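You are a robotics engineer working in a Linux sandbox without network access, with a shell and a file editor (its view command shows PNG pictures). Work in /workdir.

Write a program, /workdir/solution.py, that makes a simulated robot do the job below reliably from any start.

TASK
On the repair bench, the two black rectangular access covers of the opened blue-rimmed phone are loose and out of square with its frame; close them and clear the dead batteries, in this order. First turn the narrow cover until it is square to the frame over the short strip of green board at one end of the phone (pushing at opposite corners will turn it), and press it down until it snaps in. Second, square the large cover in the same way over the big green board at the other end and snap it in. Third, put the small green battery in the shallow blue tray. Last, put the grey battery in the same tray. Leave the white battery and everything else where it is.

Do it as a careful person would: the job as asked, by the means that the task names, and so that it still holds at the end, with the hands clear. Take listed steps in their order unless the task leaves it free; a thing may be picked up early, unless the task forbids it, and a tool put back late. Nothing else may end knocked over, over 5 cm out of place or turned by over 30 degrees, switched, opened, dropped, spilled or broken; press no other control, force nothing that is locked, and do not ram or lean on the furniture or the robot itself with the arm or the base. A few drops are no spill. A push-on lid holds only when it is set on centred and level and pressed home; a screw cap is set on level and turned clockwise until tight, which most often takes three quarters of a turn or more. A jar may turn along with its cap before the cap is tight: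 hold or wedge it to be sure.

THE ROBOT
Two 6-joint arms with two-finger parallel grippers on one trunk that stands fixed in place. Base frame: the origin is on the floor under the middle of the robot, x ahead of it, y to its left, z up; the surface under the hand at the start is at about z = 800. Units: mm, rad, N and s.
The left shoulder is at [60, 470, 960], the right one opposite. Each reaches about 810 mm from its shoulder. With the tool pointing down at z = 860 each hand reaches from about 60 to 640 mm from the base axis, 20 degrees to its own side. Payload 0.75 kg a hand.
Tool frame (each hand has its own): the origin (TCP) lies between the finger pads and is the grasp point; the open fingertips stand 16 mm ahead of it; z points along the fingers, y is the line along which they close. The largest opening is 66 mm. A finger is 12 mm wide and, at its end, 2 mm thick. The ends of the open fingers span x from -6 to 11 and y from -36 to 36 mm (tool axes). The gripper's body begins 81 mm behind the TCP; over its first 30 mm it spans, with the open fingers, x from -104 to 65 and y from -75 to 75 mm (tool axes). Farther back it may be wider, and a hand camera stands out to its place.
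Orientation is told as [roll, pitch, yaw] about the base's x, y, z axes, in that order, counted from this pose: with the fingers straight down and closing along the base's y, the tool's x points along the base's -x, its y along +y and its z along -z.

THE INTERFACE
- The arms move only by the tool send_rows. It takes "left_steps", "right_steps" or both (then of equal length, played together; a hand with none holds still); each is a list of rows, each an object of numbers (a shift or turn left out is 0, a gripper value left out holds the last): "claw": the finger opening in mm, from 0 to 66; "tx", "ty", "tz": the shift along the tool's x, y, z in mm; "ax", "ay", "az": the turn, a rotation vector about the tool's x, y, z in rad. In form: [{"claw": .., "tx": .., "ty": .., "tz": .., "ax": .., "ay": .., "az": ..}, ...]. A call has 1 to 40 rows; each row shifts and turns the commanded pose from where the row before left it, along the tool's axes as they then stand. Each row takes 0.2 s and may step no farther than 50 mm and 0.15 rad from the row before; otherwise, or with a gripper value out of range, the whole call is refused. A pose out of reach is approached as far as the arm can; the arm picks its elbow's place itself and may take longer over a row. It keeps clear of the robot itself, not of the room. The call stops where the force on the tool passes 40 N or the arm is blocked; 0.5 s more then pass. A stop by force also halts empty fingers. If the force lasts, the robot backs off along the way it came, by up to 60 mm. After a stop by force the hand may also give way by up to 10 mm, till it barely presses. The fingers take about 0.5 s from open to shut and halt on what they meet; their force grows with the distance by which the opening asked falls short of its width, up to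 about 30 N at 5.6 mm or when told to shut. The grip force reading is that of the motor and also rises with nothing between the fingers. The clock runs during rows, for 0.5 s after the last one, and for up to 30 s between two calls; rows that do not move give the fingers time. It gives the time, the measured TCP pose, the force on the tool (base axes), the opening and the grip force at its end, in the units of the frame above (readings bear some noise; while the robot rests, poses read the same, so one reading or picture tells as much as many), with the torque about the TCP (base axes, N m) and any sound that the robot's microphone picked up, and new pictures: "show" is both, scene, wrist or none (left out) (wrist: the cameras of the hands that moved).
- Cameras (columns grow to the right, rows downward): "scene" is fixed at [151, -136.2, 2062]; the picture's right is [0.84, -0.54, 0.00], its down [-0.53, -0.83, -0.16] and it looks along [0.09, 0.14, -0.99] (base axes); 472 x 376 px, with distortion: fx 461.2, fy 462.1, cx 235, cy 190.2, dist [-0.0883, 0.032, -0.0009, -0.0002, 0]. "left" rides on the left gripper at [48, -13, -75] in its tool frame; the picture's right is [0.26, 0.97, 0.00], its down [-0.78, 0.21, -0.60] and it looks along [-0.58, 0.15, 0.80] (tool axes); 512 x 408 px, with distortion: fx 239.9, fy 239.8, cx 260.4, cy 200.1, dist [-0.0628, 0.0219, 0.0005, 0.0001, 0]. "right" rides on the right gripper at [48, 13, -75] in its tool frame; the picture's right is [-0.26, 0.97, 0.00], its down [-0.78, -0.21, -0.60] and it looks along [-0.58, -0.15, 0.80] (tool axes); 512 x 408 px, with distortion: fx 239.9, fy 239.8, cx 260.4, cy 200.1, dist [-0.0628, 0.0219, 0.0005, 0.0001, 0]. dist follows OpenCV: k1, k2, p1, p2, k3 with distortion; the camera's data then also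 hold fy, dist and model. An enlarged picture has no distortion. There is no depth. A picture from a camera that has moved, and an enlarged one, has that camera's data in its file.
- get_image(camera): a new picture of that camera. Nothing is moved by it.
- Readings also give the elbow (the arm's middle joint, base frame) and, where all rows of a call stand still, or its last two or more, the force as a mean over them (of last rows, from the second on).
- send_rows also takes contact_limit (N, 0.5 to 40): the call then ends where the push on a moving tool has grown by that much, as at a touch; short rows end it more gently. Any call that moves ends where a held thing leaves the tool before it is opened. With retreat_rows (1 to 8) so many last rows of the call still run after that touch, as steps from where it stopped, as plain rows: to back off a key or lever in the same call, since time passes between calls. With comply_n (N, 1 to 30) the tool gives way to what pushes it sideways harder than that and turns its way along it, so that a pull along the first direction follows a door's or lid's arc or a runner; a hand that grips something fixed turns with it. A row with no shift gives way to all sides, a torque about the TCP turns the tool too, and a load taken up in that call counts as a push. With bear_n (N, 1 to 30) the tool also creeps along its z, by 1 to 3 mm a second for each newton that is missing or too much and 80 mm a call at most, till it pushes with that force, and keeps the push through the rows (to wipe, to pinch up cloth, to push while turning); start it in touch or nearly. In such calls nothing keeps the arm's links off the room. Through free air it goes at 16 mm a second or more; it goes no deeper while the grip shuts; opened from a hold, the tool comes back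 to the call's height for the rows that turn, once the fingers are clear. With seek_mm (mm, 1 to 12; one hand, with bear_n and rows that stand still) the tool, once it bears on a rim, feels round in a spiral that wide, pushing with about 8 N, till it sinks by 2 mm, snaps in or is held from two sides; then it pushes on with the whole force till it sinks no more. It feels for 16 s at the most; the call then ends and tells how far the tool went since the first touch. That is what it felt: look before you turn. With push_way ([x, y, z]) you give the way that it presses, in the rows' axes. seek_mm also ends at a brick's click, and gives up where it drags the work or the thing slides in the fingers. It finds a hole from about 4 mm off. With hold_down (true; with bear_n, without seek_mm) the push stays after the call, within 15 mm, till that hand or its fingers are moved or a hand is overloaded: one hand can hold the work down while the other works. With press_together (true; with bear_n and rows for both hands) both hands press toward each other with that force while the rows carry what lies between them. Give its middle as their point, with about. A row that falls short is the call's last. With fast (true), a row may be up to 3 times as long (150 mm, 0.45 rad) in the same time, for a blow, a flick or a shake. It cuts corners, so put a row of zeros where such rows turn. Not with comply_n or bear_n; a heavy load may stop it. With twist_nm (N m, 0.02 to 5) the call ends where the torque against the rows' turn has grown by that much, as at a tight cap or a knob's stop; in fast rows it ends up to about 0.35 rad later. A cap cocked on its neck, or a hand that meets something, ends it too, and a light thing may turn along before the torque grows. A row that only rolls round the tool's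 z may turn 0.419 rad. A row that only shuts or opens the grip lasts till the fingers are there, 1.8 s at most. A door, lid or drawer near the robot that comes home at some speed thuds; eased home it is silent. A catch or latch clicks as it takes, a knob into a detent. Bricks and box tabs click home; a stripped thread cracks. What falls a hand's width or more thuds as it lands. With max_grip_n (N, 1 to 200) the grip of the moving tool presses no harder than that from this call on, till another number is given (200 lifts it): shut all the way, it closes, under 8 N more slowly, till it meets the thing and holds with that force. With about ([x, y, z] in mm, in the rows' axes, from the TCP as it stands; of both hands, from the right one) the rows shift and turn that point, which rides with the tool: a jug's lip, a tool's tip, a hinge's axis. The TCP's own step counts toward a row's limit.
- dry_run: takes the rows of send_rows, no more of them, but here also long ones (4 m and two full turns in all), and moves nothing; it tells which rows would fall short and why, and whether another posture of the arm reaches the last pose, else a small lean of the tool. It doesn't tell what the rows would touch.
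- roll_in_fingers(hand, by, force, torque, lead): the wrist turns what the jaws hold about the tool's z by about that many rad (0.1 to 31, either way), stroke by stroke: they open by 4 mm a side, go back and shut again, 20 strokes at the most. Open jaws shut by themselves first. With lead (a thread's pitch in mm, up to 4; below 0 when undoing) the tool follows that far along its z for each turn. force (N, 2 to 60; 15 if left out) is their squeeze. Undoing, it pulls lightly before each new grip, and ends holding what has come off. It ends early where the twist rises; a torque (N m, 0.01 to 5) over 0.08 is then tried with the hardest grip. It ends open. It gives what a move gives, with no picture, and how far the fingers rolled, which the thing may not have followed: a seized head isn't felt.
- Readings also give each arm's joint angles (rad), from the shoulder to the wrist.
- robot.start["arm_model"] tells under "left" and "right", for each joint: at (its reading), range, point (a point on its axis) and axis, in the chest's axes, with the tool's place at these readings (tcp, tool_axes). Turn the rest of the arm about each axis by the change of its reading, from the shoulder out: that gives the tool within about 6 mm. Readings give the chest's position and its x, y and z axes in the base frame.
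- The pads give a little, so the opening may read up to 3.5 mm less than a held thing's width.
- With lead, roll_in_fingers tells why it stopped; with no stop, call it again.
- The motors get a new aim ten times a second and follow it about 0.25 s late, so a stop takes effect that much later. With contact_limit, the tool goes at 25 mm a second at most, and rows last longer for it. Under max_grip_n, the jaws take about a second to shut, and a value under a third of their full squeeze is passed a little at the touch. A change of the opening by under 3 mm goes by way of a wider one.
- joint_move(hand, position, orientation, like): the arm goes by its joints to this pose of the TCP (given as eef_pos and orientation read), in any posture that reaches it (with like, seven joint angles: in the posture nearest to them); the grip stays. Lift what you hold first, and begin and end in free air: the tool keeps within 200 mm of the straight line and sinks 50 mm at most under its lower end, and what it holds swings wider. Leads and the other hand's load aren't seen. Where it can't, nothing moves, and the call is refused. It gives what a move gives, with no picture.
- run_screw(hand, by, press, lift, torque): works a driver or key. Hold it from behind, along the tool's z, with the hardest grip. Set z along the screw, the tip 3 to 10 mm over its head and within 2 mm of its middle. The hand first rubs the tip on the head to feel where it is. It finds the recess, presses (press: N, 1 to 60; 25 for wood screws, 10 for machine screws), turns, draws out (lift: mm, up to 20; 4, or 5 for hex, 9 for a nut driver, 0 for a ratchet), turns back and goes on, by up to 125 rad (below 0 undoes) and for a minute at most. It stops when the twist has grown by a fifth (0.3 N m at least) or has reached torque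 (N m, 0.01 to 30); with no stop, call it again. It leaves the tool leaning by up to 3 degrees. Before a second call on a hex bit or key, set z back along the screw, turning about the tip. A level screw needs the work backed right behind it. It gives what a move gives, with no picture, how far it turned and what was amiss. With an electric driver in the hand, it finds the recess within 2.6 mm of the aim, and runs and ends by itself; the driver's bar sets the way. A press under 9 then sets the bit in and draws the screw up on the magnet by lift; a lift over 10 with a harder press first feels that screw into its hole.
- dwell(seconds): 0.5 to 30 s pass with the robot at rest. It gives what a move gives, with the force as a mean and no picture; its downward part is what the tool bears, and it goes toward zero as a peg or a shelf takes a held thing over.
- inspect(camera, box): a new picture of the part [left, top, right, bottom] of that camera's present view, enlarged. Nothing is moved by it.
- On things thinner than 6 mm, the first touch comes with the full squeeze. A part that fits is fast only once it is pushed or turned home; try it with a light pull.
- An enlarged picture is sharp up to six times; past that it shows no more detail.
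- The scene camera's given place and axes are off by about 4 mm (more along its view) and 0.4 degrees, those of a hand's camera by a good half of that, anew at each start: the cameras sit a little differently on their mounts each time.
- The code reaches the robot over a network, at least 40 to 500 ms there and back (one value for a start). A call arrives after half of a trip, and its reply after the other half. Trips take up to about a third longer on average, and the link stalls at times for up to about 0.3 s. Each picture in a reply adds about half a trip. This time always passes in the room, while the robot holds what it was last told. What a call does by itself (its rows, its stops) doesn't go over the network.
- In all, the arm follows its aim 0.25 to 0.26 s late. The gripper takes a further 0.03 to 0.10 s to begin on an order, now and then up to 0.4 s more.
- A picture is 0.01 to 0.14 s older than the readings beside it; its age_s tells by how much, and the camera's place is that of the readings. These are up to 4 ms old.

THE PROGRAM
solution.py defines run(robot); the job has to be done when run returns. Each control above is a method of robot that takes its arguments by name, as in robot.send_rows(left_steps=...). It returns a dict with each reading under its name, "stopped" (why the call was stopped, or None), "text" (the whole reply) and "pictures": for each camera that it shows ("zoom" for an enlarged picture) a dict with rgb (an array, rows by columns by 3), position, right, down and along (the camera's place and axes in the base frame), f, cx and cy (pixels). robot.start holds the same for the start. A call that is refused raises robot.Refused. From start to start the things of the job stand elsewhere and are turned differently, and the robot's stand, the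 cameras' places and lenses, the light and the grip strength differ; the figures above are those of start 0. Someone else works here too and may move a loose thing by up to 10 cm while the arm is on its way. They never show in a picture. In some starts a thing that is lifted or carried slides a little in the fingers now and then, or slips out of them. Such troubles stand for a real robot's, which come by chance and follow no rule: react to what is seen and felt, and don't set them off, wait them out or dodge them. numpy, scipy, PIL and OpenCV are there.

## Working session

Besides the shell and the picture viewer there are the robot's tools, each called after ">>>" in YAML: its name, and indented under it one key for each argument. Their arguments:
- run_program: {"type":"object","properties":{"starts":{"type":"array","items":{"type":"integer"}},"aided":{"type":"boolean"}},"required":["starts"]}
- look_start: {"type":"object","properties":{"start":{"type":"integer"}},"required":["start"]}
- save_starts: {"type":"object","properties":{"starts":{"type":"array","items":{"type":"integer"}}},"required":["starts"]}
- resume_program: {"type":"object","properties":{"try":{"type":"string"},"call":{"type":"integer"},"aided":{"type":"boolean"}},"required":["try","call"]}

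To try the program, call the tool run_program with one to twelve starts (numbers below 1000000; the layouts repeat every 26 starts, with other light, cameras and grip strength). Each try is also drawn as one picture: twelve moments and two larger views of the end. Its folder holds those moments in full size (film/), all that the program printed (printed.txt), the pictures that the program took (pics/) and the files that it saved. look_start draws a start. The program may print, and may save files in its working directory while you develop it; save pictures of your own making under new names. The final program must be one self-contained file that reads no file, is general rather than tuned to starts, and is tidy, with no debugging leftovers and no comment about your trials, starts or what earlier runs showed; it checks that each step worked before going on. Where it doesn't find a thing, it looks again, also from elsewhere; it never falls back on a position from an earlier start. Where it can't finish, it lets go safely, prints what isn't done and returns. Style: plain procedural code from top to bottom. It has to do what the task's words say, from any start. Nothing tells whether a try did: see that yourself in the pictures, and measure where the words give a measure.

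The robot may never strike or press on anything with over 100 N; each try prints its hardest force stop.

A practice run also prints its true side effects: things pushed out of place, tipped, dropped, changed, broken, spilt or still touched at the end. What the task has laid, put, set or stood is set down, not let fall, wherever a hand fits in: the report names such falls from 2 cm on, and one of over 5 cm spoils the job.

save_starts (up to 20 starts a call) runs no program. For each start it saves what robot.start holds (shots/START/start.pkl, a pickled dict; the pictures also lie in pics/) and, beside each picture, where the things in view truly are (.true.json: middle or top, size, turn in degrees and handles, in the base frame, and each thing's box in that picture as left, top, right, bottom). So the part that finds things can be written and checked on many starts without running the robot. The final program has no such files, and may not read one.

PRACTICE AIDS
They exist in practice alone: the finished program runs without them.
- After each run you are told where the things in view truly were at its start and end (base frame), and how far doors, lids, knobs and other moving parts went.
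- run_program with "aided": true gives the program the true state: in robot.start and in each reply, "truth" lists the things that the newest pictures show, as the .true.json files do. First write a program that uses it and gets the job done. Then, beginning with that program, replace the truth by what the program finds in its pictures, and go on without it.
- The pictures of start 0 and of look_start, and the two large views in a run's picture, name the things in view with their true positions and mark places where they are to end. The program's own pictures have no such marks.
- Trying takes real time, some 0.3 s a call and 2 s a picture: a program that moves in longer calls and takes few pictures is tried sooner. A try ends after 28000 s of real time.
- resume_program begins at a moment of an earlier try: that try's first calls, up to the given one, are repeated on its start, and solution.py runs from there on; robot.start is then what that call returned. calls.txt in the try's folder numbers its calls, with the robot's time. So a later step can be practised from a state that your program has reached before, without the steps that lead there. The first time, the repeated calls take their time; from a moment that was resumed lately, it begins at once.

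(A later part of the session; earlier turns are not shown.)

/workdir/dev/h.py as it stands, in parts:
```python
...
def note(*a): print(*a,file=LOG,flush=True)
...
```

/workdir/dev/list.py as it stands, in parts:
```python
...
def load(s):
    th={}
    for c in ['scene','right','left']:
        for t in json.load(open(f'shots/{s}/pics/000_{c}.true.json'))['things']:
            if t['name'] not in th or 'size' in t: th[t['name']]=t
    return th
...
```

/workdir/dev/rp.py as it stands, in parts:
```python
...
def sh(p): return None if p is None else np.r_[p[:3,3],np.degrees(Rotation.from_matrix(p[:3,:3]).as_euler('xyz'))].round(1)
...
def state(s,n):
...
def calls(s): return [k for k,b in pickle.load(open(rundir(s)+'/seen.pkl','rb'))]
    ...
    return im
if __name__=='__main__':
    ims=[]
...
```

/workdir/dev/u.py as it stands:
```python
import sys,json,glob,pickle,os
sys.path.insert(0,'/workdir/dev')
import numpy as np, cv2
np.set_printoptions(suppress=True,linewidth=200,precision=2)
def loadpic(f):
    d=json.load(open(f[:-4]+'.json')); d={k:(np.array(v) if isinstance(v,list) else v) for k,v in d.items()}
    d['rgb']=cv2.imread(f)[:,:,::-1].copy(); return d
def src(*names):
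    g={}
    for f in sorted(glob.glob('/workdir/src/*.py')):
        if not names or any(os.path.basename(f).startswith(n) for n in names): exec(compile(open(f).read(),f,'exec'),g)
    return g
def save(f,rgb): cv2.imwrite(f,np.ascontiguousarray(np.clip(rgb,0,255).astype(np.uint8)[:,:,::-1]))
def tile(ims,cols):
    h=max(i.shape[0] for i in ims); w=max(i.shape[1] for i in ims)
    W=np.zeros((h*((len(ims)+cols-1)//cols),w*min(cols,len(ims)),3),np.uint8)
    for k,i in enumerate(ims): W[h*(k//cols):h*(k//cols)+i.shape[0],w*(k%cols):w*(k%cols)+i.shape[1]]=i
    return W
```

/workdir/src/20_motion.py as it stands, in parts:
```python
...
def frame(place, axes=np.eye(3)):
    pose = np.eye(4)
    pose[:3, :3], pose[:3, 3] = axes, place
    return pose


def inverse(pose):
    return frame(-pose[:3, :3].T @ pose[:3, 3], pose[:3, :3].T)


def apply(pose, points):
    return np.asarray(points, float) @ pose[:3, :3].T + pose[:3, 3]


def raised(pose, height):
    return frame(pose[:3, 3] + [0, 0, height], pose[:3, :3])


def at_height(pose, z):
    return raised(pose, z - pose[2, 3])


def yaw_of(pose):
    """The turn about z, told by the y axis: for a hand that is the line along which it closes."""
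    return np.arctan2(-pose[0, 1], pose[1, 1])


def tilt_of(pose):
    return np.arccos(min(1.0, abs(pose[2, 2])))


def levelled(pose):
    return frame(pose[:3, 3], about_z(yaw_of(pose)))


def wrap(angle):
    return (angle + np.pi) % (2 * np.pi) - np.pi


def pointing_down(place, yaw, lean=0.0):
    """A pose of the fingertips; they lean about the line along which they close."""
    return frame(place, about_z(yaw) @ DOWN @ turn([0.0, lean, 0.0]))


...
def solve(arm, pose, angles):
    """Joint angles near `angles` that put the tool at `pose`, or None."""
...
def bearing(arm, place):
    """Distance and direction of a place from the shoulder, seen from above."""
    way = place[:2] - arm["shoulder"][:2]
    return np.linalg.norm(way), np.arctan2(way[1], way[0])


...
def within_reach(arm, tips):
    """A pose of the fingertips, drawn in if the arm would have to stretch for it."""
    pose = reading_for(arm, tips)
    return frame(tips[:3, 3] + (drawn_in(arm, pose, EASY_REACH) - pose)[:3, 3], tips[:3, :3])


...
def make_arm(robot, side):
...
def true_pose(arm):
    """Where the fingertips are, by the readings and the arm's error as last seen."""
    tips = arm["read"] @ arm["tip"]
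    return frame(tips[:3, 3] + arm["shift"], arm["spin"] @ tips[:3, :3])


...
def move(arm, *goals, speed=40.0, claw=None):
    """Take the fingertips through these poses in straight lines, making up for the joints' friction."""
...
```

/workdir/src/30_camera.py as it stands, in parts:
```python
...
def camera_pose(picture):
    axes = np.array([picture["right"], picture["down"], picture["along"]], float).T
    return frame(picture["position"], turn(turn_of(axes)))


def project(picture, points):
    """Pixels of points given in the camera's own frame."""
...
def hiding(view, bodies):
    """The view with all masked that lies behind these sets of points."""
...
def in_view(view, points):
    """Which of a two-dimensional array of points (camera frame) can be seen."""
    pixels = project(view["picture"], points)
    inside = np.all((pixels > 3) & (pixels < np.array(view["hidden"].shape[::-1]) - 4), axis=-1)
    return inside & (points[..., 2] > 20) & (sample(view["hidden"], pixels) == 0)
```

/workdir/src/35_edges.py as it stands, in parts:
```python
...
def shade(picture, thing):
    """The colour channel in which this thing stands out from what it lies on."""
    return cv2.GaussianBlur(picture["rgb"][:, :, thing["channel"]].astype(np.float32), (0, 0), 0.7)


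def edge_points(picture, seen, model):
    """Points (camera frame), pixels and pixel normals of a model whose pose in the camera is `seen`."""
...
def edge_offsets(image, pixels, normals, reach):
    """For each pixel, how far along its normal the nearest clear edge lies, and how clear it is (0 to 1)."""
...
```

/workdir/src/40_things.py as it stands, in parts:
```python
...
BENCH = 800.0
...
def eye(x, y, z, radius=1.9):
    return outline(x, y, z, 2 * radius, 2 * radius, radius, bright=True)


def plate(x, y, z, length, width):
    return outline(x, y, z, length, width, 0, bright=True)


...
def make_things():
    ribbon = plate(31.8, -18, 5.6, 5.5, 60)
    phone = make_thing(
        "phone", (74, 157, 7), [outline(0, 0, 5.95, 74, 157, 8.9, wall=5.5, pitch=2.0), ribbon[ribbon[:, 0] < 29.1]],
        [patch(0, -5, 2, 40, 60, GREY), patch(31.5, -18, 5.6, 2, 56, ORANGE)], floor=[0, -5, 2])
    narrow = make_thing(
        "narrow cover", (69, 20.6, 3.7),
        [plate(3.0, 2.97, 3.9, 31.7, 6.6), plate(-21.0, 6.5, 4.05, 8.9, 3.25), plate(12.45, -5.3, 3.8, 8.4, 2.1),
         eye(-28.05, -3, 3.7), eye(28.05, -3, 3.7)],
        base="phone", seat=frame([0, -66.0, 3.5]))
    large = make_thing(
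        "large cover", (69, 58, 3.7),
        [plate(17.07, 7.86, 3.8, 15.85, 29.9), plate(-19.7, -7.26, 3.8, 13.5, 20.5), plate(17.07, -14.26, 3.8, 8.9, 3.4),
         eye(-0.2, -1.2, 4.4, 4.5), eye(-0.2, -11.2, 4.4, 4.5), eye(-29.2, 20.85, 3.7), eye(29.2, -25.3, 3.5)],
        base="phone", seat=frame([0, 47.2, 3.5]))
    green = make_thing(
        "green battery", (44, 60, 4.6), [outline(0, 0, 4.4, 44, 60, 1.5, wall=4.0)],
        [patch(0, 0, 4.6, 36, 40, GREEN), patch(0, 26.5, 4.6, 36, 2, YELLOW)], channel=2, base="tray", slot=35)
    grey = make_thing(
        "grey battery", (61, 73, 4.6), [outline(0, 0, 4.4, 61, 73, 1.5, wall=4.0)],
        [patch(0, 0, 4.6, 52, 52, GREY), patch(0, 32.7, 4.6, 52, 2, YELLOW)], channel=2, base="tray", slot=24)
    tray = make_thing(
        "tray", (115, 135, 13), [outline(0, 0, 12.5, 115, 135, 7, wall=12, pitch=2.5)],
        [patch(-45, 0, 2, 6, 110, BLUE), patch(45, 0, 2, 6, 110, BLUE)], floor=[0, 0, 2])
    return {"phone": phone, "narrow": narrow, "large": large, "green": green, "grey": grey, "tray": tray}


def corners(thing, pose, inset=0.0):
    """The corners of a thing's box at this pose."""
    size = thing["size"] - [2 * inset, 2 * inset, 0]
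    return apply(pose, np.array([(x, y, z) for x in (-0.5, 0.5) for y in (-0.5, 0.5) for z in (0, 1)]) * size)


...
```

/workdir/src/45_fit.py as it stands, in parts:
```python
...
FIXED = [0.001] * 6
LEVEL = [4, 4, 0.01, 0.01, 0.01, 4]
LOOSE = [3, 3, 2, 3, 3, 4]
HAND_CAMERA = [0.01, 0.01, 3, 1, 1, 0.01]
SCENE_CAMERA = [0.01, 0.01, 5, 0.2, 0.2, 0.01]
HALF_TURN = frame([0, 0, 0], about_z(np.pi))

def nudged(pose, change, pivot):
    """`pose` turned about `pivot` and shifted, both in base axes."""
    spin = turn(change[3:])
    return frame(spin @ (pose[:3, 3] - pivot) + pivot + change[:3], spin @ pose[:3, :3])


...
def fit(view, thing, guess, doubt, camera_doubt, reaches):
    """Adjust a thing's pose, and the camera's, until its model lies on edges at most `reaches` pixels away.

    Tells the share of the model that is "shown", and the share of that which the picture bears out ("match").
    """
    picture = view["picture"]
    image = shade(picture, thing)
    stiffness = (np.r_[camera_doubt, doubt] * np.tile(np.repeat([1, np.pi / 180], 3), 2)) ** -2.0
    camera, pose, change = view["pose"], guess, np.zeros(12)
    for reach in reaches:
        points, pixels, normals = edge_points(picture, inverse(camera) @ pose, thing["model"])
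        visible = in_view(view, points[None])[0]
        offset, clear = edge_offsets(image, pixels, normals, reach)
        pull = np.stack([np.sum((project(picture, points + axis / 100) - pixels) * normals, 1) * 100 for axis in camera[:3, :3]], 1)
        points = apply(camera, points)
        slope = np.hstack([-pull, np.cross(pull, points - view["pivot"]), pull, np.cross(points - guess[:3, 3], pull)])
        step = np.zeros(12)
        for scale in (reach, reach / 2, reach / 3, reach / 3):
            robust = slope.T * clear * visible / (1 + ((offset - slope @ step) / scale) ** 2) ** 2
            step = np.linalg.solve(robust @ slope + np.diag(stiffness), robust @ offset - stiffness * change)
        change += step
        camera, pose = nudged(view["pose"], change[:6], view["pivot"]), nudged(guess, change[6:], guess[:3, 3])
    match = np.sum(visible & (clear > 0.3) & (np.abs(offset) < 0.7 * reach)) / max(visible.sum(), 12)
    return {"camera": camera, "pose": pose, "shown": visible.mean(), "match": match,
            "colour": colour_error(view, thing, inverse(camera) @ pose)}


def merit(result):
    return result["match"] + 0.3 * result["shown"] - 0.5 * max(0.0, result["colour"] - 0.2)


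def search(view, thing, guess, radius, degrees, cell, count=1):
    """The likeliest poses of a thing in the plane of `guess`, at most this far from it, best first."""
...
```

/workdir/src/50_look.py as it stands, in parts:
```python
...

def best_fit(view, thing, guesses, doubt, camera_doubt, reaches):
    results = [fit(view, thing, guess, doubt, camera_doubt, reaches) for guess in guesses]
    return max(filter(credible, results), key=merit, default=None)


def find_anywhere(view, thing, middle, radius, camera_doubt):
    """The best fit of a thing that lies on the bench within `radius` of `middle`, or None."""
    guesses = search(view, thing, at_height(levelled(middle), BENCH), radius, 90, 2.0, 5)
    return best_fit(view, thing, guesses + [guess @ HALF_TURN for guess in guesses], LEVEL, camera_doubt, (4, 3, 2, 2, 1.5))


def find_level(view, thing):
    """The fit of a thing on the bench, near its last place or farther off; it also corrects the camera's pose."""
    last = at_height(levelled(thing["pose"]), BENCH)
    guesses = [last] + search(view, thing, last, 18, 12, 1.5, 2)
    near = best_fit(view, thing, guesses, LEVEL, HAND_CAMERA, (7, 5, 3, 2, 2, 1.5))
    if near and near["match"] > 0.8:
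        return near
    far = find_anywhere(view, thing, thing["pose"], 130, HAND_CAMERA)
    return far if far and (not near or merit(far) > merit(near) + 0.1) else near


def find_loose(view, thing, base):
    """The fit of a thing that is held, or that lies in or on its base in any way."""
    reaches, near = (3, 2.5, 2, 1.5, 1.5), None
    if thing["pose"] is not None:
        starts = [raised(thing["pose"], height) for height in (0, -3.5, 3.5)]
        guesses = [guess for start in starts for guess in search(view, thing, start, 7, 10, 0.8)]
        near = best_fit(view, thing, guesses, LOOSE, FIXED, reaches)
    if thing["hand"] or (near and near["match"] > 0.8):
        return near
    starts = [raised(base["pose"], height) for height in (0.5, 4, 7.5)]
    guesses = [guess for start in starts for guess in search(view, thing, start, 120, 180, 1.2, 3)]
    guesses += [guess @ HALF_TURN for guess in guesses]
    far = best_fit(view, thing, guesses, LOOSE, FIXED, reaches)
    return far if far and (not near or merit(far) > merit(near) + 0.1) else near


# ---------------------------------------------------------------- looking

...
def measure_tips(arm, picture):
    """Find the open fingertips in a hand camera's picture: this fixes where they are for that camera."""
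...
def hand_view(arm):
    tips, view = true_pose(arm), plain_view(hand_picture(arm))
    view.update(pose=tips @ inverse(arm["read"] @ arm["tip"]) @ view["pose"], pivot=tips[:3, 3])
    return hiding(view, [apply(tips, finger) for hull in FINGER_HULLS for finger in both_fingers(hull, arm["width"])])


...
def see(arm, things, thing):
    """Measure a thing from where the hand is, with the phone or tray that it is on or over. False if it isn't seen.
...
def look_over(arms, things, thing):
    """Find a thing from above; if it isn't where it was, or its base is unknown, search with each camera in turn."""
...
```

```bash
cd /workdir && python3 - <<'EOF'
s=open('src/45_fit.py').read()
a=s.index('    stiffness = (np.r_[camera_doubt'); b=s.index('    match = np.sum(')
s=s[:a]+'''    doubts = np.r_[camera_doubt[:3], np.radians(camera_doubt[3:]), doubt[:3], np.radians(doubt[3:]), GLARE]
    camera, pose, change = view["pose"], guess, np.zeros(13)
    for reach in reaches:
        points, pixels, normals = edge_points(picture, inverse(camera) @ pose, thing["model"])
        visible = in_view(view, points[None])[0]
        offset, clear = edge_offsets(image, pixels + change[12] * normals, normals, reach)
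        pull = np.stack([np.sum((project(picture, points + axis / 100) - pixels) * normals, 1) * 100 for axis in camera[:3, :3]], 1)
        points = apply(camera, points)
        slope = np.column_stack([-pull, np.cross(pull, points - view["pivot"]),
                                 pull, np.cross(points - guess[:3, 3], pull), np.ones(len(pull))])
        step = np.zeros(13)
        for scale in (reach, reach / 2, reach / 3, reach / 3):
            robust = slope.T * clear * visible / (1 + ((offset - slope @ step) / scale) ** 2) ** 2
            step = np.linalg.solve(robust @ slope + np.diag(doubts ** -2), robust @ offset - change / doubts ** 2)
        change += step
        camera, pose = nudged(view["pose"], change[:6], view["pivot"]), nudged(guess, change[6:12], guess[:3, 3])
'''+s[b:]
s=s.replace('''LOOSE = [3, 3, 2, 3, 3, 4]''','''LOOSE = [3, 3, 3, 3, 3, 4]''').replace('''HALF_TURN =''','''GLARE = 0.25  # how far bright areas may spread over their edges (pixels)
HALF_TURN =''',1)
open('src/45_fit.py','w').write(s)
s=open('src/50_look.py').read()
a=s.index('def find_loose'); b=s.index('# ---------------------------------------------------------------- looking')
s=s[:a]+'''def lying_flat(thing, pose, base):
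    """The pose of a thing if it lay flat at that place: inside its base, on the base's rim or on the bench."""
    within, half = inverse(base["pose"]) @ pose, base["size"][:2] / 2
    if np.all(np.abs(corners(thing, within, 2)[:, :2]) < half - 1):
        return at_height(levelled(pose), BENCH + thing["bed"])
    return at_height(levelled(pose), BENCH + base["size"][2] * np.all(np.abs(within[:2, 3]) < half))


def find_loose(view, thing, base):
    """The fit of a thing that is held, or that lies in or on its base in any way."""
    reaches, found = (3, 2.5, 2, 1.5, 1.5), None
    if thing["pose"] is not None:
        guesses = [guess for up in (0, -3.5, 3.5) for guess in search(view, thing, raised(thing["pose"], up), 8, 10, 0.8)]
        found = best_fit(view, thing, guesses, LOOSE, FIXED, reaches)
    if not thing["hand"] and not (found and found["match"] > 0.8):
        guesses = [guess for up in (2, 7) for guess in search(view, thing, raised(base["pose"], up), 120, 180, 1.3, 3)]
        found = better(found, best_fit(view, thing, guesses, LOOSE, FIXED, reaches))
    if not found:
        return None
    # Height and tilt are hard to see: unless the picture clearly differs, they are taken as expected.
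    expected = thing["pose"] if thing["hand"] else lying_flat(thing, found["pose"], base)
    off = inverse(expected) @ found["pose"]
    if abs(off[2, 3] - 0.5) < 3 and tilt_of(off) < 0.08:
        return best_fit(view, thing, [expected @ at_height(levelled(off), 0)], LEVEL, FIXED, (4,) + reaches) or found
    return found


'''+s[b:]
s=s.replace('''    far = find_anywhere(view, thing, thing["pose"], 130, HAND_CAMERA)
    return far if far and (not near or merit(far) > merit(near) + 0.1) else near
''','''    return better(near, find_anywhere(view, thing, thing["pose"], 130, HAND_CAMERA))
''')
s=s.replace('''def find_anywhere(''','''def better(near, far):
    """A fit near the expected place gives way only to a clearly better one elsewhere."""
    return far if far and (not near or merit(far) > merit(near) + 0.1) else near


def find_anywhere(''')
open('src/50_look.py','w').write(s)
s=open('src/40_things.py').read()
s=s.replace('base="phone", seat','base="phone", bed=3.5, seat').replace('base="tray", slot','base="tray", bed=2.0, slot')
open('src/40_things.py','w').write(s)
EOF
cat > dev/w5.py <<'EOF'
from rp import *
g=see.__globals__; old=g['best_fit']; L=[]
def bf(view,thing,guesses,doubt,cd,re):
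    r=old(view,thing,guesses,doubt,cd,re)
    if r: L.append((thing['name'],doubt,r))
    return r
g['best_fit']=bf
for s in sys.argv[1:]:
  s,hi=s.split(':')
  for n in calls(s):
    if n>int(hi): break
    arm,T,t=state(s,n); L.clear()
    if t['hand']: t['in hand']=frame([0,0,-1.9])@t['in hand']
    ok=see(arm,T,t); P=inverse(T['phone']['pose']); o=f'{n} z{true_pose(arm)[2,3]:.0f} e{arm["shift"][2]:.1f} '
    for nm,d,r in L:
        o+='%s %.2f/%.2f/%.2f '%(nm[:2],r['match'],r['shown'],r['colour'])+(str(sh(P@r['pose'])) if nm!='phone' else str(sh(r['pose'])[[0,1,5]]))+' '
    print(o.replace('  ',' ').replace('  ',' ').replace('. ',' '))
EOF
python3 dev/w5.py 104:64 106:8
```

```text
5 z863 e1.0 ph 0.82/0.85/0.04 [ 370.5 -144.2 -88.7] na 1.00/1.00/0.00 [ 0.5 -48.8 3.7 -0.2 0.5 -34.5] na 1.00/1.00/0.00 [ 0.4 -48.8 3.5 -0 0 -34.4] la 0.96/1.00/0.00 [16 55.2 6.8 0.4 -0.4 66.2] la 0.96/1.00/0.00 [16.1 55.1 7 0 0 66.2] 
7 z851 e0.6 ph 1.00/0.78/0.09 [ 370.8 -142.8 -88.7] na 1.00/1.00/0.00 [ 0.8 -48.8 4.3 0 0.5 -34.4] na 1.00/1.00/0.00 [ 0.6 -48.6 3.5 -0 0 -34.4] 
9 z819 e0.4 ph 0.97/0.66/0.11 [ 371.5 -142.8 -88.5] na 0.99/1.00/0.00 [ 1.1 -49.3 5.2 0.7 -0.2 -34.5] na 0.97/1.00/0.00 [ 0.6 -48.6 3.5 0 0 -34.6] 
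16 z825 e0.8 ph 0.90/0.48/0.11 [ 370.8 -143.1 -87.9] na 0.96/1.00/0.00 [ -0.8 -64 24.8 -0.2 -1.8 -1.3] na 0.77/1.00/0.00 [ -0.3 -64.4 27.1 -0.2 -0.7 -1 ] 
18 z809 e0.3 ph 0.83/0.44/0.09 [ 370.4 -142.5 -87.8] na 0.96/0.98/0.00 [ 0.8 -65.7 8.9 -0.5 -0.4 -0.3] na 0.89/0.97/0.00 [ 0.9 -65.8 9.8 -0.3 0.5 -0 ] 
22 z809 e0.2 ph 0.82/0.44/0.09 [ 370.5 -143.3 -87.4] na 0.97/0.98/0.00 [ -0.6 -66.5 8.5 -0.2 -1.1 -0 ] na 0.84/0.98/0.00 [ -0.6 -66.5 9.1 -0.1 0.4 0.3] 
28 z810 e0.1 ph 0.82/0.44/0.10 [ 370.4 -143.7 -87.5] na 0.99/0.99/0.00 [ 0.4 -65.8 8.3 0.2 -0.9 0.1] na 0.89/0.98/0.00 [ 0.6 -65.9 9.3 0 0.1 0.3] 
33 z851 e0.7 ph 1.00/0.66/0.11 [ 370 -142.4 -87.9] na 1.00/1.00/0.00 [ 0.8 -66 5 0.5 -0.1 0 ] na 1.00/1.00/0.00 [ 0.3 -65.9 3.5 -0 0 -0.1] 
35 z820 e1.2 ph 0.90/0.60/0.09 [ 370.3 -143.4 -87.7] na 0.99/1.00/0.00 [ 0.8 -66 5.7 0.9 -0.1 -0.2] na 0.93/1.00/0.00 [ 0.1 -65.8 3.5 -0 -0 -0.4] 
39 z860 e1.2 ph 1.00/0.66/0.10 [ 370.1 -143 -88 ] na 1.00/1.00/0.00 [ 0.8 -66 5.4 1.2 -0.2 0.1] na 1.00/1.00/0.00 [ 0.2 -65.8 3.5 0 0 -0 ] 
41 z851 e1.3 ph 1.00/0.63/0.10 [ 370.1 -142.9 -88 ] na 1.00/1.00/0.00 [ 0.5 -65.9 4.7 1.6 0.8 0.1] na 1.00/1.00/0.00 [ 0.2 -65.8 3.5 0 0 -0.1] 
43 z821 e1.2 ph 0.89/0.60/0.09 [ 370.4 -143.4 -87.7] na 0.99/1.00/0.00 [ 1 -66.1 6.1 1.2 -0.7 -0.3] na 0.95/1.00/0.00 [ 0 -65.8 3.5 0 0 -0.4] 
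51 z861 e0.9 ph 1.00/0.68/0.11 [ 366.2 -142.2 -88.1] na 1.00/1.00/0.00 [ 0 -66.2 4.3 0.3 0.6 -0.4] na 1.00/1.00/0.00 [ -0.2 -66.2 3.5 0 0 -0.5] 
53 z851 e1.5 ph 0.99/0.62/0.10 [ 366.2 -141.9 -88 ] na 1.00/1.00/0.00 [ 0.2 -66.2 4.9 0.8 0.6 -0.4] na 0.98/1.00/0.00 [ -0.3 -66.1 3.5 0 0 -0.6] 
55 z819 e1.6 ph 0.90/0.58/0.10 [ 366.8 -142.7 -87.8] na 0.99/1.00/0.00 [ 0.3 -66.3 5.9 1.1 -0.4 -0.7] na 0.96/1.00/0.00 [ -0.5 -66 3.5 0 -0 -0.8] 
59 z862 e1.1 ph 1.00/0.64/0.10 [ 366.4 -142.5 -88 ] na 1.00/1.00/0.00 [ 0.3 -66.2 5.4 1.7 -0.8 -0.4] na 1.00/1.00/0.00 [ -0.3 -66.1 3.5 -0 0 -0.5] 
61 z853 e1.6 ph 0.98/0.63/0.09 [ 366.1 -142.3 -88.1] na 1.00/1.00/0.00 [ 0.1 -66.1 4.6 2 0.5 -0.4] na 1.00/1.00/0.00 [ -0.3 -66.1 3.5 -0 0 -0.5] 
63 z821 e1.6 ph 0.92/0.60/0.10 [ 366.4 -142.7 -87.9] na 0.99/1.00/0.00 [ 0.3 -66.2 5.4 1.9 -0.2 -0.6] na 0.95/1.00/0.00 [ -0.3 -66 3.5 0 0 -0.8] 
5 z859 e-1.5 ph 0.78/0.78/0.12 [ 430.4 -125.3 -131.4] ph 0.79/0.78/0.12 [ 430.2 -125.1 -131.4] na 1.00/1.00/0.00 [ 0.7 -47.9 5.6 -0.4 -0.7 -34.4] na 0.98/1.00/0.00 [ 0.1 -48.3 3.5 0 0 -34.7] la 0.99/1.00/0.00 [15.8 55.8 7.7 -0.2 -0 66.4] la 0.99/1.00/0.00 [15.7 56.2 7 0 -0 66.4] 
7 z852 e-1.8 ph 1.00/0.79/0.14 [ 430.4 -122.5 -131.3] na 1.00/1.00/0.00 [ 0.6 -48.6 5.5 -0.1 -0.9 -34.5] na 1.00/1.00/0.00 [ 0.2 -48.2 3.5 -0 0 -34.4] 
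```

```bash
cd /workdir && cat > dev/w6.py <<'EOF'
# per-feature residuals of a cover after the level fit
from rp import *
FEAT={'narrow':[('p',3.0,2.97,3.9,31.7,6.6),('p',-21.0,6.5,4.05,8.9,3.25),('p',12.45,-5.3,3.8,8.4,2.1),('e',-28.05,-3,3.7,1.9),('e',28.05,-3,3.7,1.9)],
 'large':[('p',17.07,7.86,3.8,15.85,29.9),('p',-19.7,-7.26,3.8,13.5,20.5),('p',17.07,-14.26,3.8,8.9,3.4),('e',-0.2,-1.2,4.4,4.5),('e',-0.2,-11.2,4.4,4.5),('e',-29.2,20.85,3.7,1.9),('e',29.2,-25.3,3.5,1.9)]}
def resid(v,t,key):
    pic=v['picture']; im=shade(pic,t); seen=inverse(v['pose'])@t['pose']; o=[]
    for f in FEAT[key]:
        m=plate(*f[1:]) if f[0]=='p' else eye(*f[1:])
        pts,px,n=edge_points(pic,seen,m); off,cl=edge_offsets(im,px,n,2); cl=cl*in_view(v,pts[None])[0]
        J=np.stack([np.sum((project(pic,pts+seen[:3,k]/100)-px)*n,1)*100 for k in (0,1)]+[np.ones(len(px))],1)
        w=cl.copy()
        for _ in range(3):
            x=np.linalg.solve((J.T*w)@J+1e-3*np.eye(3),(J.T*w)@off); w=cl/(1+((off-J@x)/0.4)**2)
        o.append(x if cl.mean()>0.6 else [np.nan]*3)
    return np.array(o)
if __name__=='__main__':
  for a in '104:5 104:7 104:9 104:33 104:35 104:43 104:55 104:63 104:77 106:5 106:7'.split():
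    s,n=a.split(':'); arm,T,t=state(s,int(n)); see(arm,T,t); v=hand_view(arm)
    print(a,' | '.join('%5.2f %5.2f %5.2f'%tuple(r) for r in resid(v,t,'narrow')))
EOF
python3 dev/w6.py
```

```text
104:5  0.03 -0.00 -0.11 | -0.02  0.04 -0.08 |  0.00 -0.01 -0.07 | -0.12 -0.06 -0.09 |  0.17 -0.02  0.19
104:7  0.13  0.01 -0.45 | -0.14  0.02 -0.41 |  0.04  0.03 -0.05 | -0.12 -0.03 -0.22 |  0.23  0.02 -0.00
104:9  0.10  0.05 -0.59 | -0.24  0.02 -0.42 |  0.10 -0.05 -0.10 | -0.27 -0.15 -0.33 |  0.34 -0.04  0.13
104:33  0.07 -0.01 -0.44 | -0.24  0.03 -0.38 |  0.13  0.04 -0.09 | -0.33 -0.06 -0.06 |  0.22  0.04  0.07
104:35 -0.08  0.03 -0.62 | -0.60  0.03 -0.46 |  0.02 -0.04 -0.13 | -0.79 -0.19 -0.17 |  0.27  0.01  0.21
104:43 -0.08  0.05 -0.68 | -0.52  0.01 -0.41 |  0.04 -0.06 -0.15 | -0.69 -0.22 -0.20 |  0.31 -0.02  0.13
104:55 -0.09  0.08 -0.76 | -0.53  0.03 -0.44 | -0.01 -0.08 -0.15 | -0.65 -0.16 -0.23 |  0.35 -0.03  0.12
104:63 -0.09  0.06 -0.67 | -0.56  0.02 -0.38 | -0.02 -0.06 -0.16 | -0.66 -0.21 -0.21 |  0.27 -0.01  0.08
104:77  0.06  0.02 -0.55 | -0.13  0.02 -0.44 |  0.15  0.05 -0.08 | -0.12 -0.08 -0.23 |  0.18 -0.01  0.13
106:5  0.13  0.01 -0.18 | -0.21  0.02 -0.13 |  0.14 -0.16  0.04 | -0.21  0.01 -0.10 |  0.48 -0.07  0.35
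106:7  0.08  0.02 -0.31 | -0.17  0.04 -0.17 | -0.03 -0.16  0.08 | -0.03 -0.11 -0.14 |  0.22 -0.11  0.16
```

```bash
cd /workdir && cat > dev/p8.py <<'EOF'
def _run(robot):
    arms, things = [make_arm(robot, side) for side in ("right", "left")], make_things()
    for arm in arms: measure_tips(arm, robot.start["pictures"][arm["side"]])
    look_over(arms,things,things['narrow']); arm=arms[0]
    P=things['phone']['pose']; out=bearing(arm,P[:3,3])[1]
    yaws=sorted([out+wrap(yaw_of(P)+k*np.pi/2-out) for k in range(4)])
    for i,yaw in enumerate(yaws):
        yaw=np.clip(yaw,out-2.6,out+2.6)
        for y,h,lean,k in [(-55,18,0,'narrow'),(0,70,0.2,'narrow'),(50,22,0,'large'),(50,55,-0.15,'large')][::1 if i%2 else -1]:
            g=within_reach(arm,pointing_down(apply(P,[0,y,h]),yaw,lean))
            try: move(arm,g,speed=120,claw=66); see(arm,things,things[k])
            except RuntimeError as e: note(e)
EOF
dev/mk dev/p8.py
```

```text
(no output)
```

>>> run_program:
  starts: [130,140,146,151]

```text
start 130: the program ran to its end; ended at 75 s after 37 calls; force stops 0; side effects: none; picture: runs/020_start130/film.png
truly, at the start (base frame, mm): blue opened phone middle [371.0, -143.0, 804.0], turned -90.0 degrees; old green battery middle [284.0, -15.0, 802.0], turned -110.0 degrees; shallow blue tray middle [463.0, 74.0, 806.0], turned -174.0 degrees; worn grey battery middle [320.0, 174.0, 802.0], turned -10.0 degrees; speaker cover middle [322.0, -144.0, 806.0], turned -124.0 degrees; board cover middle [425.0, -159.0, 809.0], turned -24.0 degrees; board brush middle [620.0, 255.0, 807.0], turned -90.0 degrees; long tweezers middle [639.0, -203.0, 807.0], turned -88.0 degrees; blue back cover middle [645.0, 0.0, 805.0], turned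 -93.0 degrees; brass precision screwdriver middle [635.0, -179.0, 809.0], turned -94.0 degrees; red probe lead middle [498.0, 509.0, 802.0]; work board middle [665.0, -150.0, 802.0], turned -90.0 degrees; black probe lead middle [526.0, 510.0, 802.0]; iron cord middle [707.0, 153.0, 807.0]; new white battery middle [600.0, -320.0, 806.0], turned -90.0 degrees; full glue tube middle [648.0, -255.0, 812.0], turned -90.0 degrees
truly, at the end (base frame, mm): blue opened phone middle [371.0, -143.0, 804.0], turned -90.0 degrees; old green battery middle [284.0, -15.0, 802.0], turned -110.0 degrees; shallow blue tray middle [463.0, 74.0, 806.0], turned -174.0 degrees; worn grey battery middle [320.0, 174.0, 802.0], turned -10.0 degrees; board cover middle [425.0, -159.0, 809.0], turned -24.0 degrees; speaker cover middle [322.0, -144.0, 806.0], turned -124.0 degrees; long tweezers middle [639.0, -203.0, 807.0], turned -88.0 degrees; brass precision screwdriver middle [635.0, -179.0, 809.0], turned -94.0 degrees; work board middle [665.0, -150.0, 802.0], turned -90.0 degrees; new white battery middle [600.0, -320.0, 806.0], turned -90.0 degrees; full glue tube middle [648.0, -255.0, 812.0], turned -90.0 degrees; blue back cover middle [645.0, 0.0, 805.0], turned -93.0 degrees; red probe lead middle [498.0, 509.0, 802.0]; black probe lead middle [526.0, 510.0, 802.0]; orange opening pick middle [749.0, -207.0, 804.0], turned -70.0 degrees; rubber band middle [760.0, -155.0, 805.0]
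truly, parts that move: tool drawer slides from 0 (shut) to 340 (open) mm: 0 at the start, 0 to 0 on the way, 0 at the end

start 140: the program ran to its end; ended at 61 s after 37 calls; force stops 0; side effects: none; picture: runs/020_start140/film.png
truly, at the start (base frame, mm): blue opened phone middle [321.0, -113.0, 804.0], turned 95.0 degrees; old green battery middle [262.0, 20.0, 802.0], turned 167.0 degrees; shallow blue tray middle [404.0, 52.0, 806.0], turned 171.0 degrees; worn grey battery middle [306.0, 199.0, 802.0], turned -75.0 degrees; speaker cover middle [370.0, -108.0, 806.0], turned 61.0 degrees; board cover middle [265.0, -102.0, 809.0], turned 161.0 degrees; board brush middle [570.0, 255.0, 807.0], turned -90.0 degrees; iron cord middle [657.0, 153.0, 807.0]; long tweezers middle [589.0, -203.0, 807.0], turned -88.0 degrees; blue back cover middle [595.0, 0.0, 805.0], turned -93.0 degrees; brass precision screwdriver middle [585.0, -179.0, 809.0], turned -94.0 degrees; work board middle [615.0, -150.0, 802.0], turned -90.0 degrees; full glue tube middle [598.0, -255.0, 812.0], turned -90.0 degrees; new white battery middle [550.0, -320.0, 806.0], turned -90.0 degrees; red probe lead middle [448.0, 509.0, 802.0]; black probe lead middle [476.0, 510.0, 802.0]
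truly, at the end (base frame, mm): blue opened phone middle [321.0, -113.0, 804.0], turned 95.0 degrees; old green battery middle [262.0, 20.0, 802.0], turned 167.0 degrees; shallow blue tray middle [404.0, 52.0, 806.0], turned 171.0 degrees; worn grey battery middle [306.0, 199.0, 802.0], turned -75.0 degrees; board cover middle [265.0, -102.0, 809.0], turned 161.0 degrees; speaker cover middle [370.0, -108.0, 806.0], turned 61.0 degrees; red probe lead middle [448.0, 509.0, 802.0]; black probe lead middle [476.0, 510.0, 802.0]; long tweezers middle [589.0, -203.0, 807.0], turned -88.0 degrees; brass precision screwdriver middle [585.0, -179.0, 809.0], turned -94.0 degrees; new white battery middle [550.0, -320.0, 806.0], turned -90.0 degrees; work board middle [615.0, -150.0, 802.0], turned -90.0 degrees; blue back cover middle [595.0, 0.0, 805.0], turned -93.0 degrees; full glue tube middle [598.0, -255.0, 812.0], turned -90.0 degrees; tool drawer middle [387.0, 411.0, 669.0], slid to 0.0 (shut 0.0, open 340.0); board brush middle [570.0, 255.0, 807.0], turned -90.0 degrees
truly, parts that move: tool drawer slides from 0 (shut) to 340 (open) mm: 0 at the start, 0 to 0 on the way, 0 at the end; multimeter dial turns from 0 (shut) to 60 (open) degrees: 0 at the start, 0 to 0 on the way, 0 at the end

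start 146: the program ran to its end; ended at 54 s after 37 calls; force stops 0; side effects: none; picture: runs/020_start146/film.png
truly, at the start (base frame, mm): blue opened phone middle [312.0, -132.0, 804.0], turned -163.0 degrees; old green battery middle [296.0, 0.0, 802.0], turned -179.0 degrees; shallow blue tray middle [414.0, 70.0, 806.0], turned -5.0 degrees; worn grey battery middle [282.0, 230.0, 802.0], turned -77.0 degrees; speaker cover middle [297.0, -85.0, 806.0], turned 162.0 degrees; board cover middle [312.0, -189.0, 809.0], turned -97.0 degrees; board brush middle [570.0, 305.0, 807.0], turned -90.0 degrees; iron cord middle [657.0, 203.0, 807.0]; blue back cover middle [595.0, 50.0, 805.0], turned -93.0 degrees; red probe lead middle [448.0, 559.0, 802.0]; long tweezers middle [589.0, -153.0, 807.0], turned -88.0 degrees; black probe lead middle [476.0, 560.0, 802.0]; new white battery middle [550.0, -270.0, 806.0], turned -90.0 degrees; brass precision screwdriver middle [585.0, -129.0, 809.0], turned -94.0 degrees; tool drawer middle [387.0, 461.0, 669.0], slid to 0.0 (shut 0.0, open 340.0); full glue tube middle [598.0, -205.0, 812.0], turned -90.0 degrees
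truly, at the end (base frame, mm): blue opened phone middle [312.0, -132.0, 804.0], turned -163.0 degrees; old green battery middle [296.0, 0.0, 802.0], turned -179.0 degrees; shallow blue tray middle [414.0, 70.0, 806.0], turned -5.0 degrees; worn grey battery middle [282.0, 230.0, 802.0], turned -77.0 degrees; board cover middle [312.0, -189.0, 809.0], turned -97.0 degrees; speaker cover middle [297.0, -85.0, 806.0], turned 162.0 degrees; new white battery middle [550.0, -270.0, 806.0], turned -90.0 degrees; long tweezers middle [589.0, -153.0, 807.0], turned -88.0 degrees; full glue tube middle [598.0, -205.0, 812.0], turned -90.0 degrees; brass precision screwdriver middle [585.0, -129.0, 809.0], turned -94.0 degrees; red probe lead middle [448.0, 559.0, 802.0]; black probe lead middle [476.0, 560.0, 802.0]; work board middle [615.0, -100.0, 802.0], turned -90.0 degrees; replacement display middle [590.0, -365.0, 801.0], turned -90.0 degrees; board brush middle [570.0, 305.0, 807.0], turned -90.0 degrees; blue back cover middle [595.0, 50.0, 805.0], turned -93.0 degrees
truly, parts that move: tool drawer slides from 0 (shut) to 340 (open) mm: 0 at the start, 0 to 0 on the way, 0 at the end

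start 151: the program ran to its end; ended at 55 s after 37 calls; force stops 0; side effects: none; picture: runs/020_start151/film.png
truly, at the start (base frame, mm): blue opened phone middle [339.0, -104.0, 804.0], turned -127.0 degrees; old green battery middle [353.0, 17.0, 802.0], turned -4.0 degrees; shallow blue tray middle [470.0, 60.0, 806.0], turned -90.0 degrees; worn grey battery middle [283.0, 214.0, 802.0], turned -13.0 degrees; speaker cover middle [299.0, -75.0, 806.0], turned -161.0 degrees; board cover middle [373.0, -149.0, 809.0], turned -61.0 degrees; board brush middle [620.0, 305.0, 807.0], turned -90.0 degrees; long tweezers middle [639.0, -153.0, 807.0], turned -88.0 degrees; brass precision screwdriver middle [635.0, -129.0, 809.0], turned -94.0 degrees; blue back cover middle [645.0, 50.0, 805.0], turned -93.0 degrees; work board middle [665.0, -100.0, 802.0], turned -90.0 degrees; new white battery middle [600.0, -270.0, 806.0], turned -90.0 degrees; full glue tube middle [648.0, -205.0, 812.0], turned -90.0 degrees; iron cord middle [707.0, 203.0, 807.0]; red probe lead middle [498.0, 559.0, 802.0]; black probe lead middle [526.0, 560.0, 802.0]
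truly, at the end (base frame, mm): blue opened phone middle [339.0, -104.0, 804.0], turned -127.0 degrees; old green battery middle [353.0, 17.0, 802.0], turned -4.0 degrees; shallow blue tray middle [470.0, 60.0, 806.0], turned -90.0 degrees; worn grey battery middle [283.0, 214.0, 802.0], turned -13.0 degrees; board cover middle [373.0, -149.0, 809.0], turned -61.0 degrees; speaker cover middle [299.0, -75.0, 806.0], turned -161.0 degrees; long tweezers middle [639.0, -153.0, 807.0], turned -88.0 degrees; new white battery middle [600.0, -270.0, 806.0], turned -90.0 degrees; brass precision screwdriver middle [635.0, -129.0, 809.0], turned -94.0 degrees; full glue tube middle [648.0, -205.0, 812.0], turned -90.0 degrees; work board middle [665.0, -100.0, 802.0], turned -90.0 degrees; red probe lead middle [498.0, 559.0, 802.0]; blue back cover middle [645.0, 50.0, 805.0], turned -93.0 degrees; black probe lead middle [526.0, 560.0, 802.0]; replacement display middle [640.0, -365.0, 801.0], turned -90.0 degrees; orange opening pick middle [749.0, -157.0, 804.0], turned -70.0 degrees
truly, parts that move: tool drawer slides from 0 (shut) to 340 (open) mm: 0 at the start, 0 to 0 on the way, 0 at the end
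```

```bash
cd /workdir; dev/lg 140 | cut -c1-190; cat > dev/ba2.py <<'EOF'
# bundle adjustment of the phone and cover models
from rp import *
from w6 import FEAT
from scipy.optimize import least_squares
from scipy.sparse import lil_matrix
S=[130,140,146,151]
if not os.path.exists('dev/V.pkl'):
    V=[]
    for s in S:
        for n in calls(s):
            arm,T,t=state(s,n)
            if not see(arm,T,t): continue
            arm2=dict(arm); v=hand_view(arm); P=T['phone']['pose']; Pi=inverse(P)
            vh=hiding(v,[corners(T[k],T[k]['pose'],0) for k in ('narrow','large')])
            rel={}
            for k in ('narrow','large'):
                r=find_loose(v,T[k],T['phone'])
                if r and r['match']>0.8 and r['shown']>0.3: rel[k]=Pi@r['pose']
            V.append(dict(s=s,n=n,view=v,vh=vh,cam=Pi@v['pose'],rel=rel,read=Pi@camera_pose(v['picture']),tip=inverse(camera_pose(v['picture']))@arm['read']@arm['tip']))
    pickle.dump(V,open('dev/V.pkl','wb'))
V=pickle.load(open('dev/V.pkl','rb')); print(len(V))
EOF
python3 dev/ba2.py
```

```text
tips right [3.9 -2.6 13.8]
tips left [4.4 -1 14.6]
survey 3 (any phone 0.86/1.00/0.12) (any tray 0.96/1.00/0.04) (any green 1.00/1.00/0.08) (any grey 1.00/1.00/0.07) [([317.4, -115.1, 95.5]), ([257.5, 18.2, 167.2]), ([301.5, 198 , -74.6]), (
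 5 r z859.3 phone 0.86/0.85/0.09 narro 1.00/0.75/0.00 large 0.99/0.60/0.00 rel [0.8 17.6 -0 0 0 -34.8] base [327.2 -111.3 97.2] err [-1.1 -0.1 0.6] 
 7 r z855.4 phone 0.95/0.54/0.06 large 0.86/1.00/0.00 rel [16.1 7.4 3.5 -0 -0 65.7] base [320.8 -109.5 96.7] err [-2.7 0.1 1.2] 
 9 r z826.5 phone 0.92/0.47/0.08 large 0.97/1.00/0.00 rel [16.5 7.3 3.5 0 0 66 ] base [319.6 -109.6 96.8] err [-1.9 -0.6 1.6] 
 11 r z873.7 phone 0.99/0.64/0.16 narro 1.00/1.00/0.00 rel [0.6 17 0 -0 -0 -34.1] base [318.7 -112.9 96.6] err [-1.3 -0.3 1.4] 
 13 r z821.7 phone 0.94/0.65/0.19 narro 0.98/1.00/0.00 rel [0.3 17.5 0 0 -0 -34.4] base [319.9 -112.8 96.8] err [-0.2 1.4 0.9] 
 15 r z818.5 phone 0.98/0.47/0.17 narro 0.97/1.00/0.00 rel [0.5 17.9 0 -0 -0 -34.5] base [323.1 -114.9 96.7] err [-1.2 1.5 0.5] 
 17 r z870.6 phone 1.00/0.79/0.15 narro 1.00/1.00/0.00 rel [0.5 17.2 0 -0 -0 -34.7] base [323.6 -114.7 96.6] err [-1.4 1.3 0.6] 
 19 r z825.3 phone 0.99/0.81/0.06 large 0.94/1.00/0.00 rel [16.6 9.4 3.5 0 -0 65.8] base [324.1 -112.1 97.2] err [-1.4 0.8 1.3] 
 21 r z857.7 phone 1.00/0.80/0.05 large 1.00/1.00/0.00 rel [16.7 7.2 3.5 -0 -0 65.7] base [321.9 -111.8 97.2] err [-2 0.6 2 ] 
 23 r z857.7 phone 0.99/0.63/0.06 large 0.96/1.00/0.00 rel [16.6 6.8 3.5 -0 -0 65.2] base [322.9 -109.9 97.1] err [-1 0.7 2.3] 
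 25 r z825.0 phone 0.98/0.53/0.25 large 0.96/0.94/0.00 rel [17 6.9 3.5 -0 -0 65.1] base [324.4 -109.1 97.3] err [-1.4 0.5 2.3] 
 27 r z870.4 phone 1.00/0.75/0.09 narro 1.00/0.91/0.00 rel [0.8 16.6 0 -0 -0 -34.7] base [325.8 -111.1 96.8] err [-3.7 0.5 1.7] 
 29 r z821.3 phone 0.99/0.44/0.20 narro 1.00/1.00/0.00 rel [0.8 17.3 0 -0 -0 -34.5] base [325.5 -112.3 96.9] err [-2.6 0.9 1.4] 
 31 r z817.7 phone 0.91/0.76/0.16 narro 0.99/1.00/0.00 rel [0.5 19.7 0 0 -0 -33.5] base [324.5 -109.5 96.9] err [-2.3 1.8 0.9] 
 33 r z872.7 phone 1.00/0.76/0.14 narro 1.00/1.00/0.00 rel [0.7 17.2 0 0 0 -34.4] base [322.1 -107.4 96.9] err [-3.1 0.8 1.3] 
 35 r z825.8 (any phone 0.78/0.38/0.10) phone 0.78/0.38/0.09 large 0.91/0.93/0.00 rel [16.2 6.9 3.5 0 -0 65.8] base [320 -105.7 97.3] err [-0.2 1 1.3] 
 37 r z856.3 phone 0.89/0.34/0.13 large 0.96/0.98/0.00 rel [15.9 7.2 3.5 0 -0 65.9] base [321.6 -106.5 96.9] err [0.2 1.2 1.4] 
END calls 37 t 60.4 cpu 13
68
```

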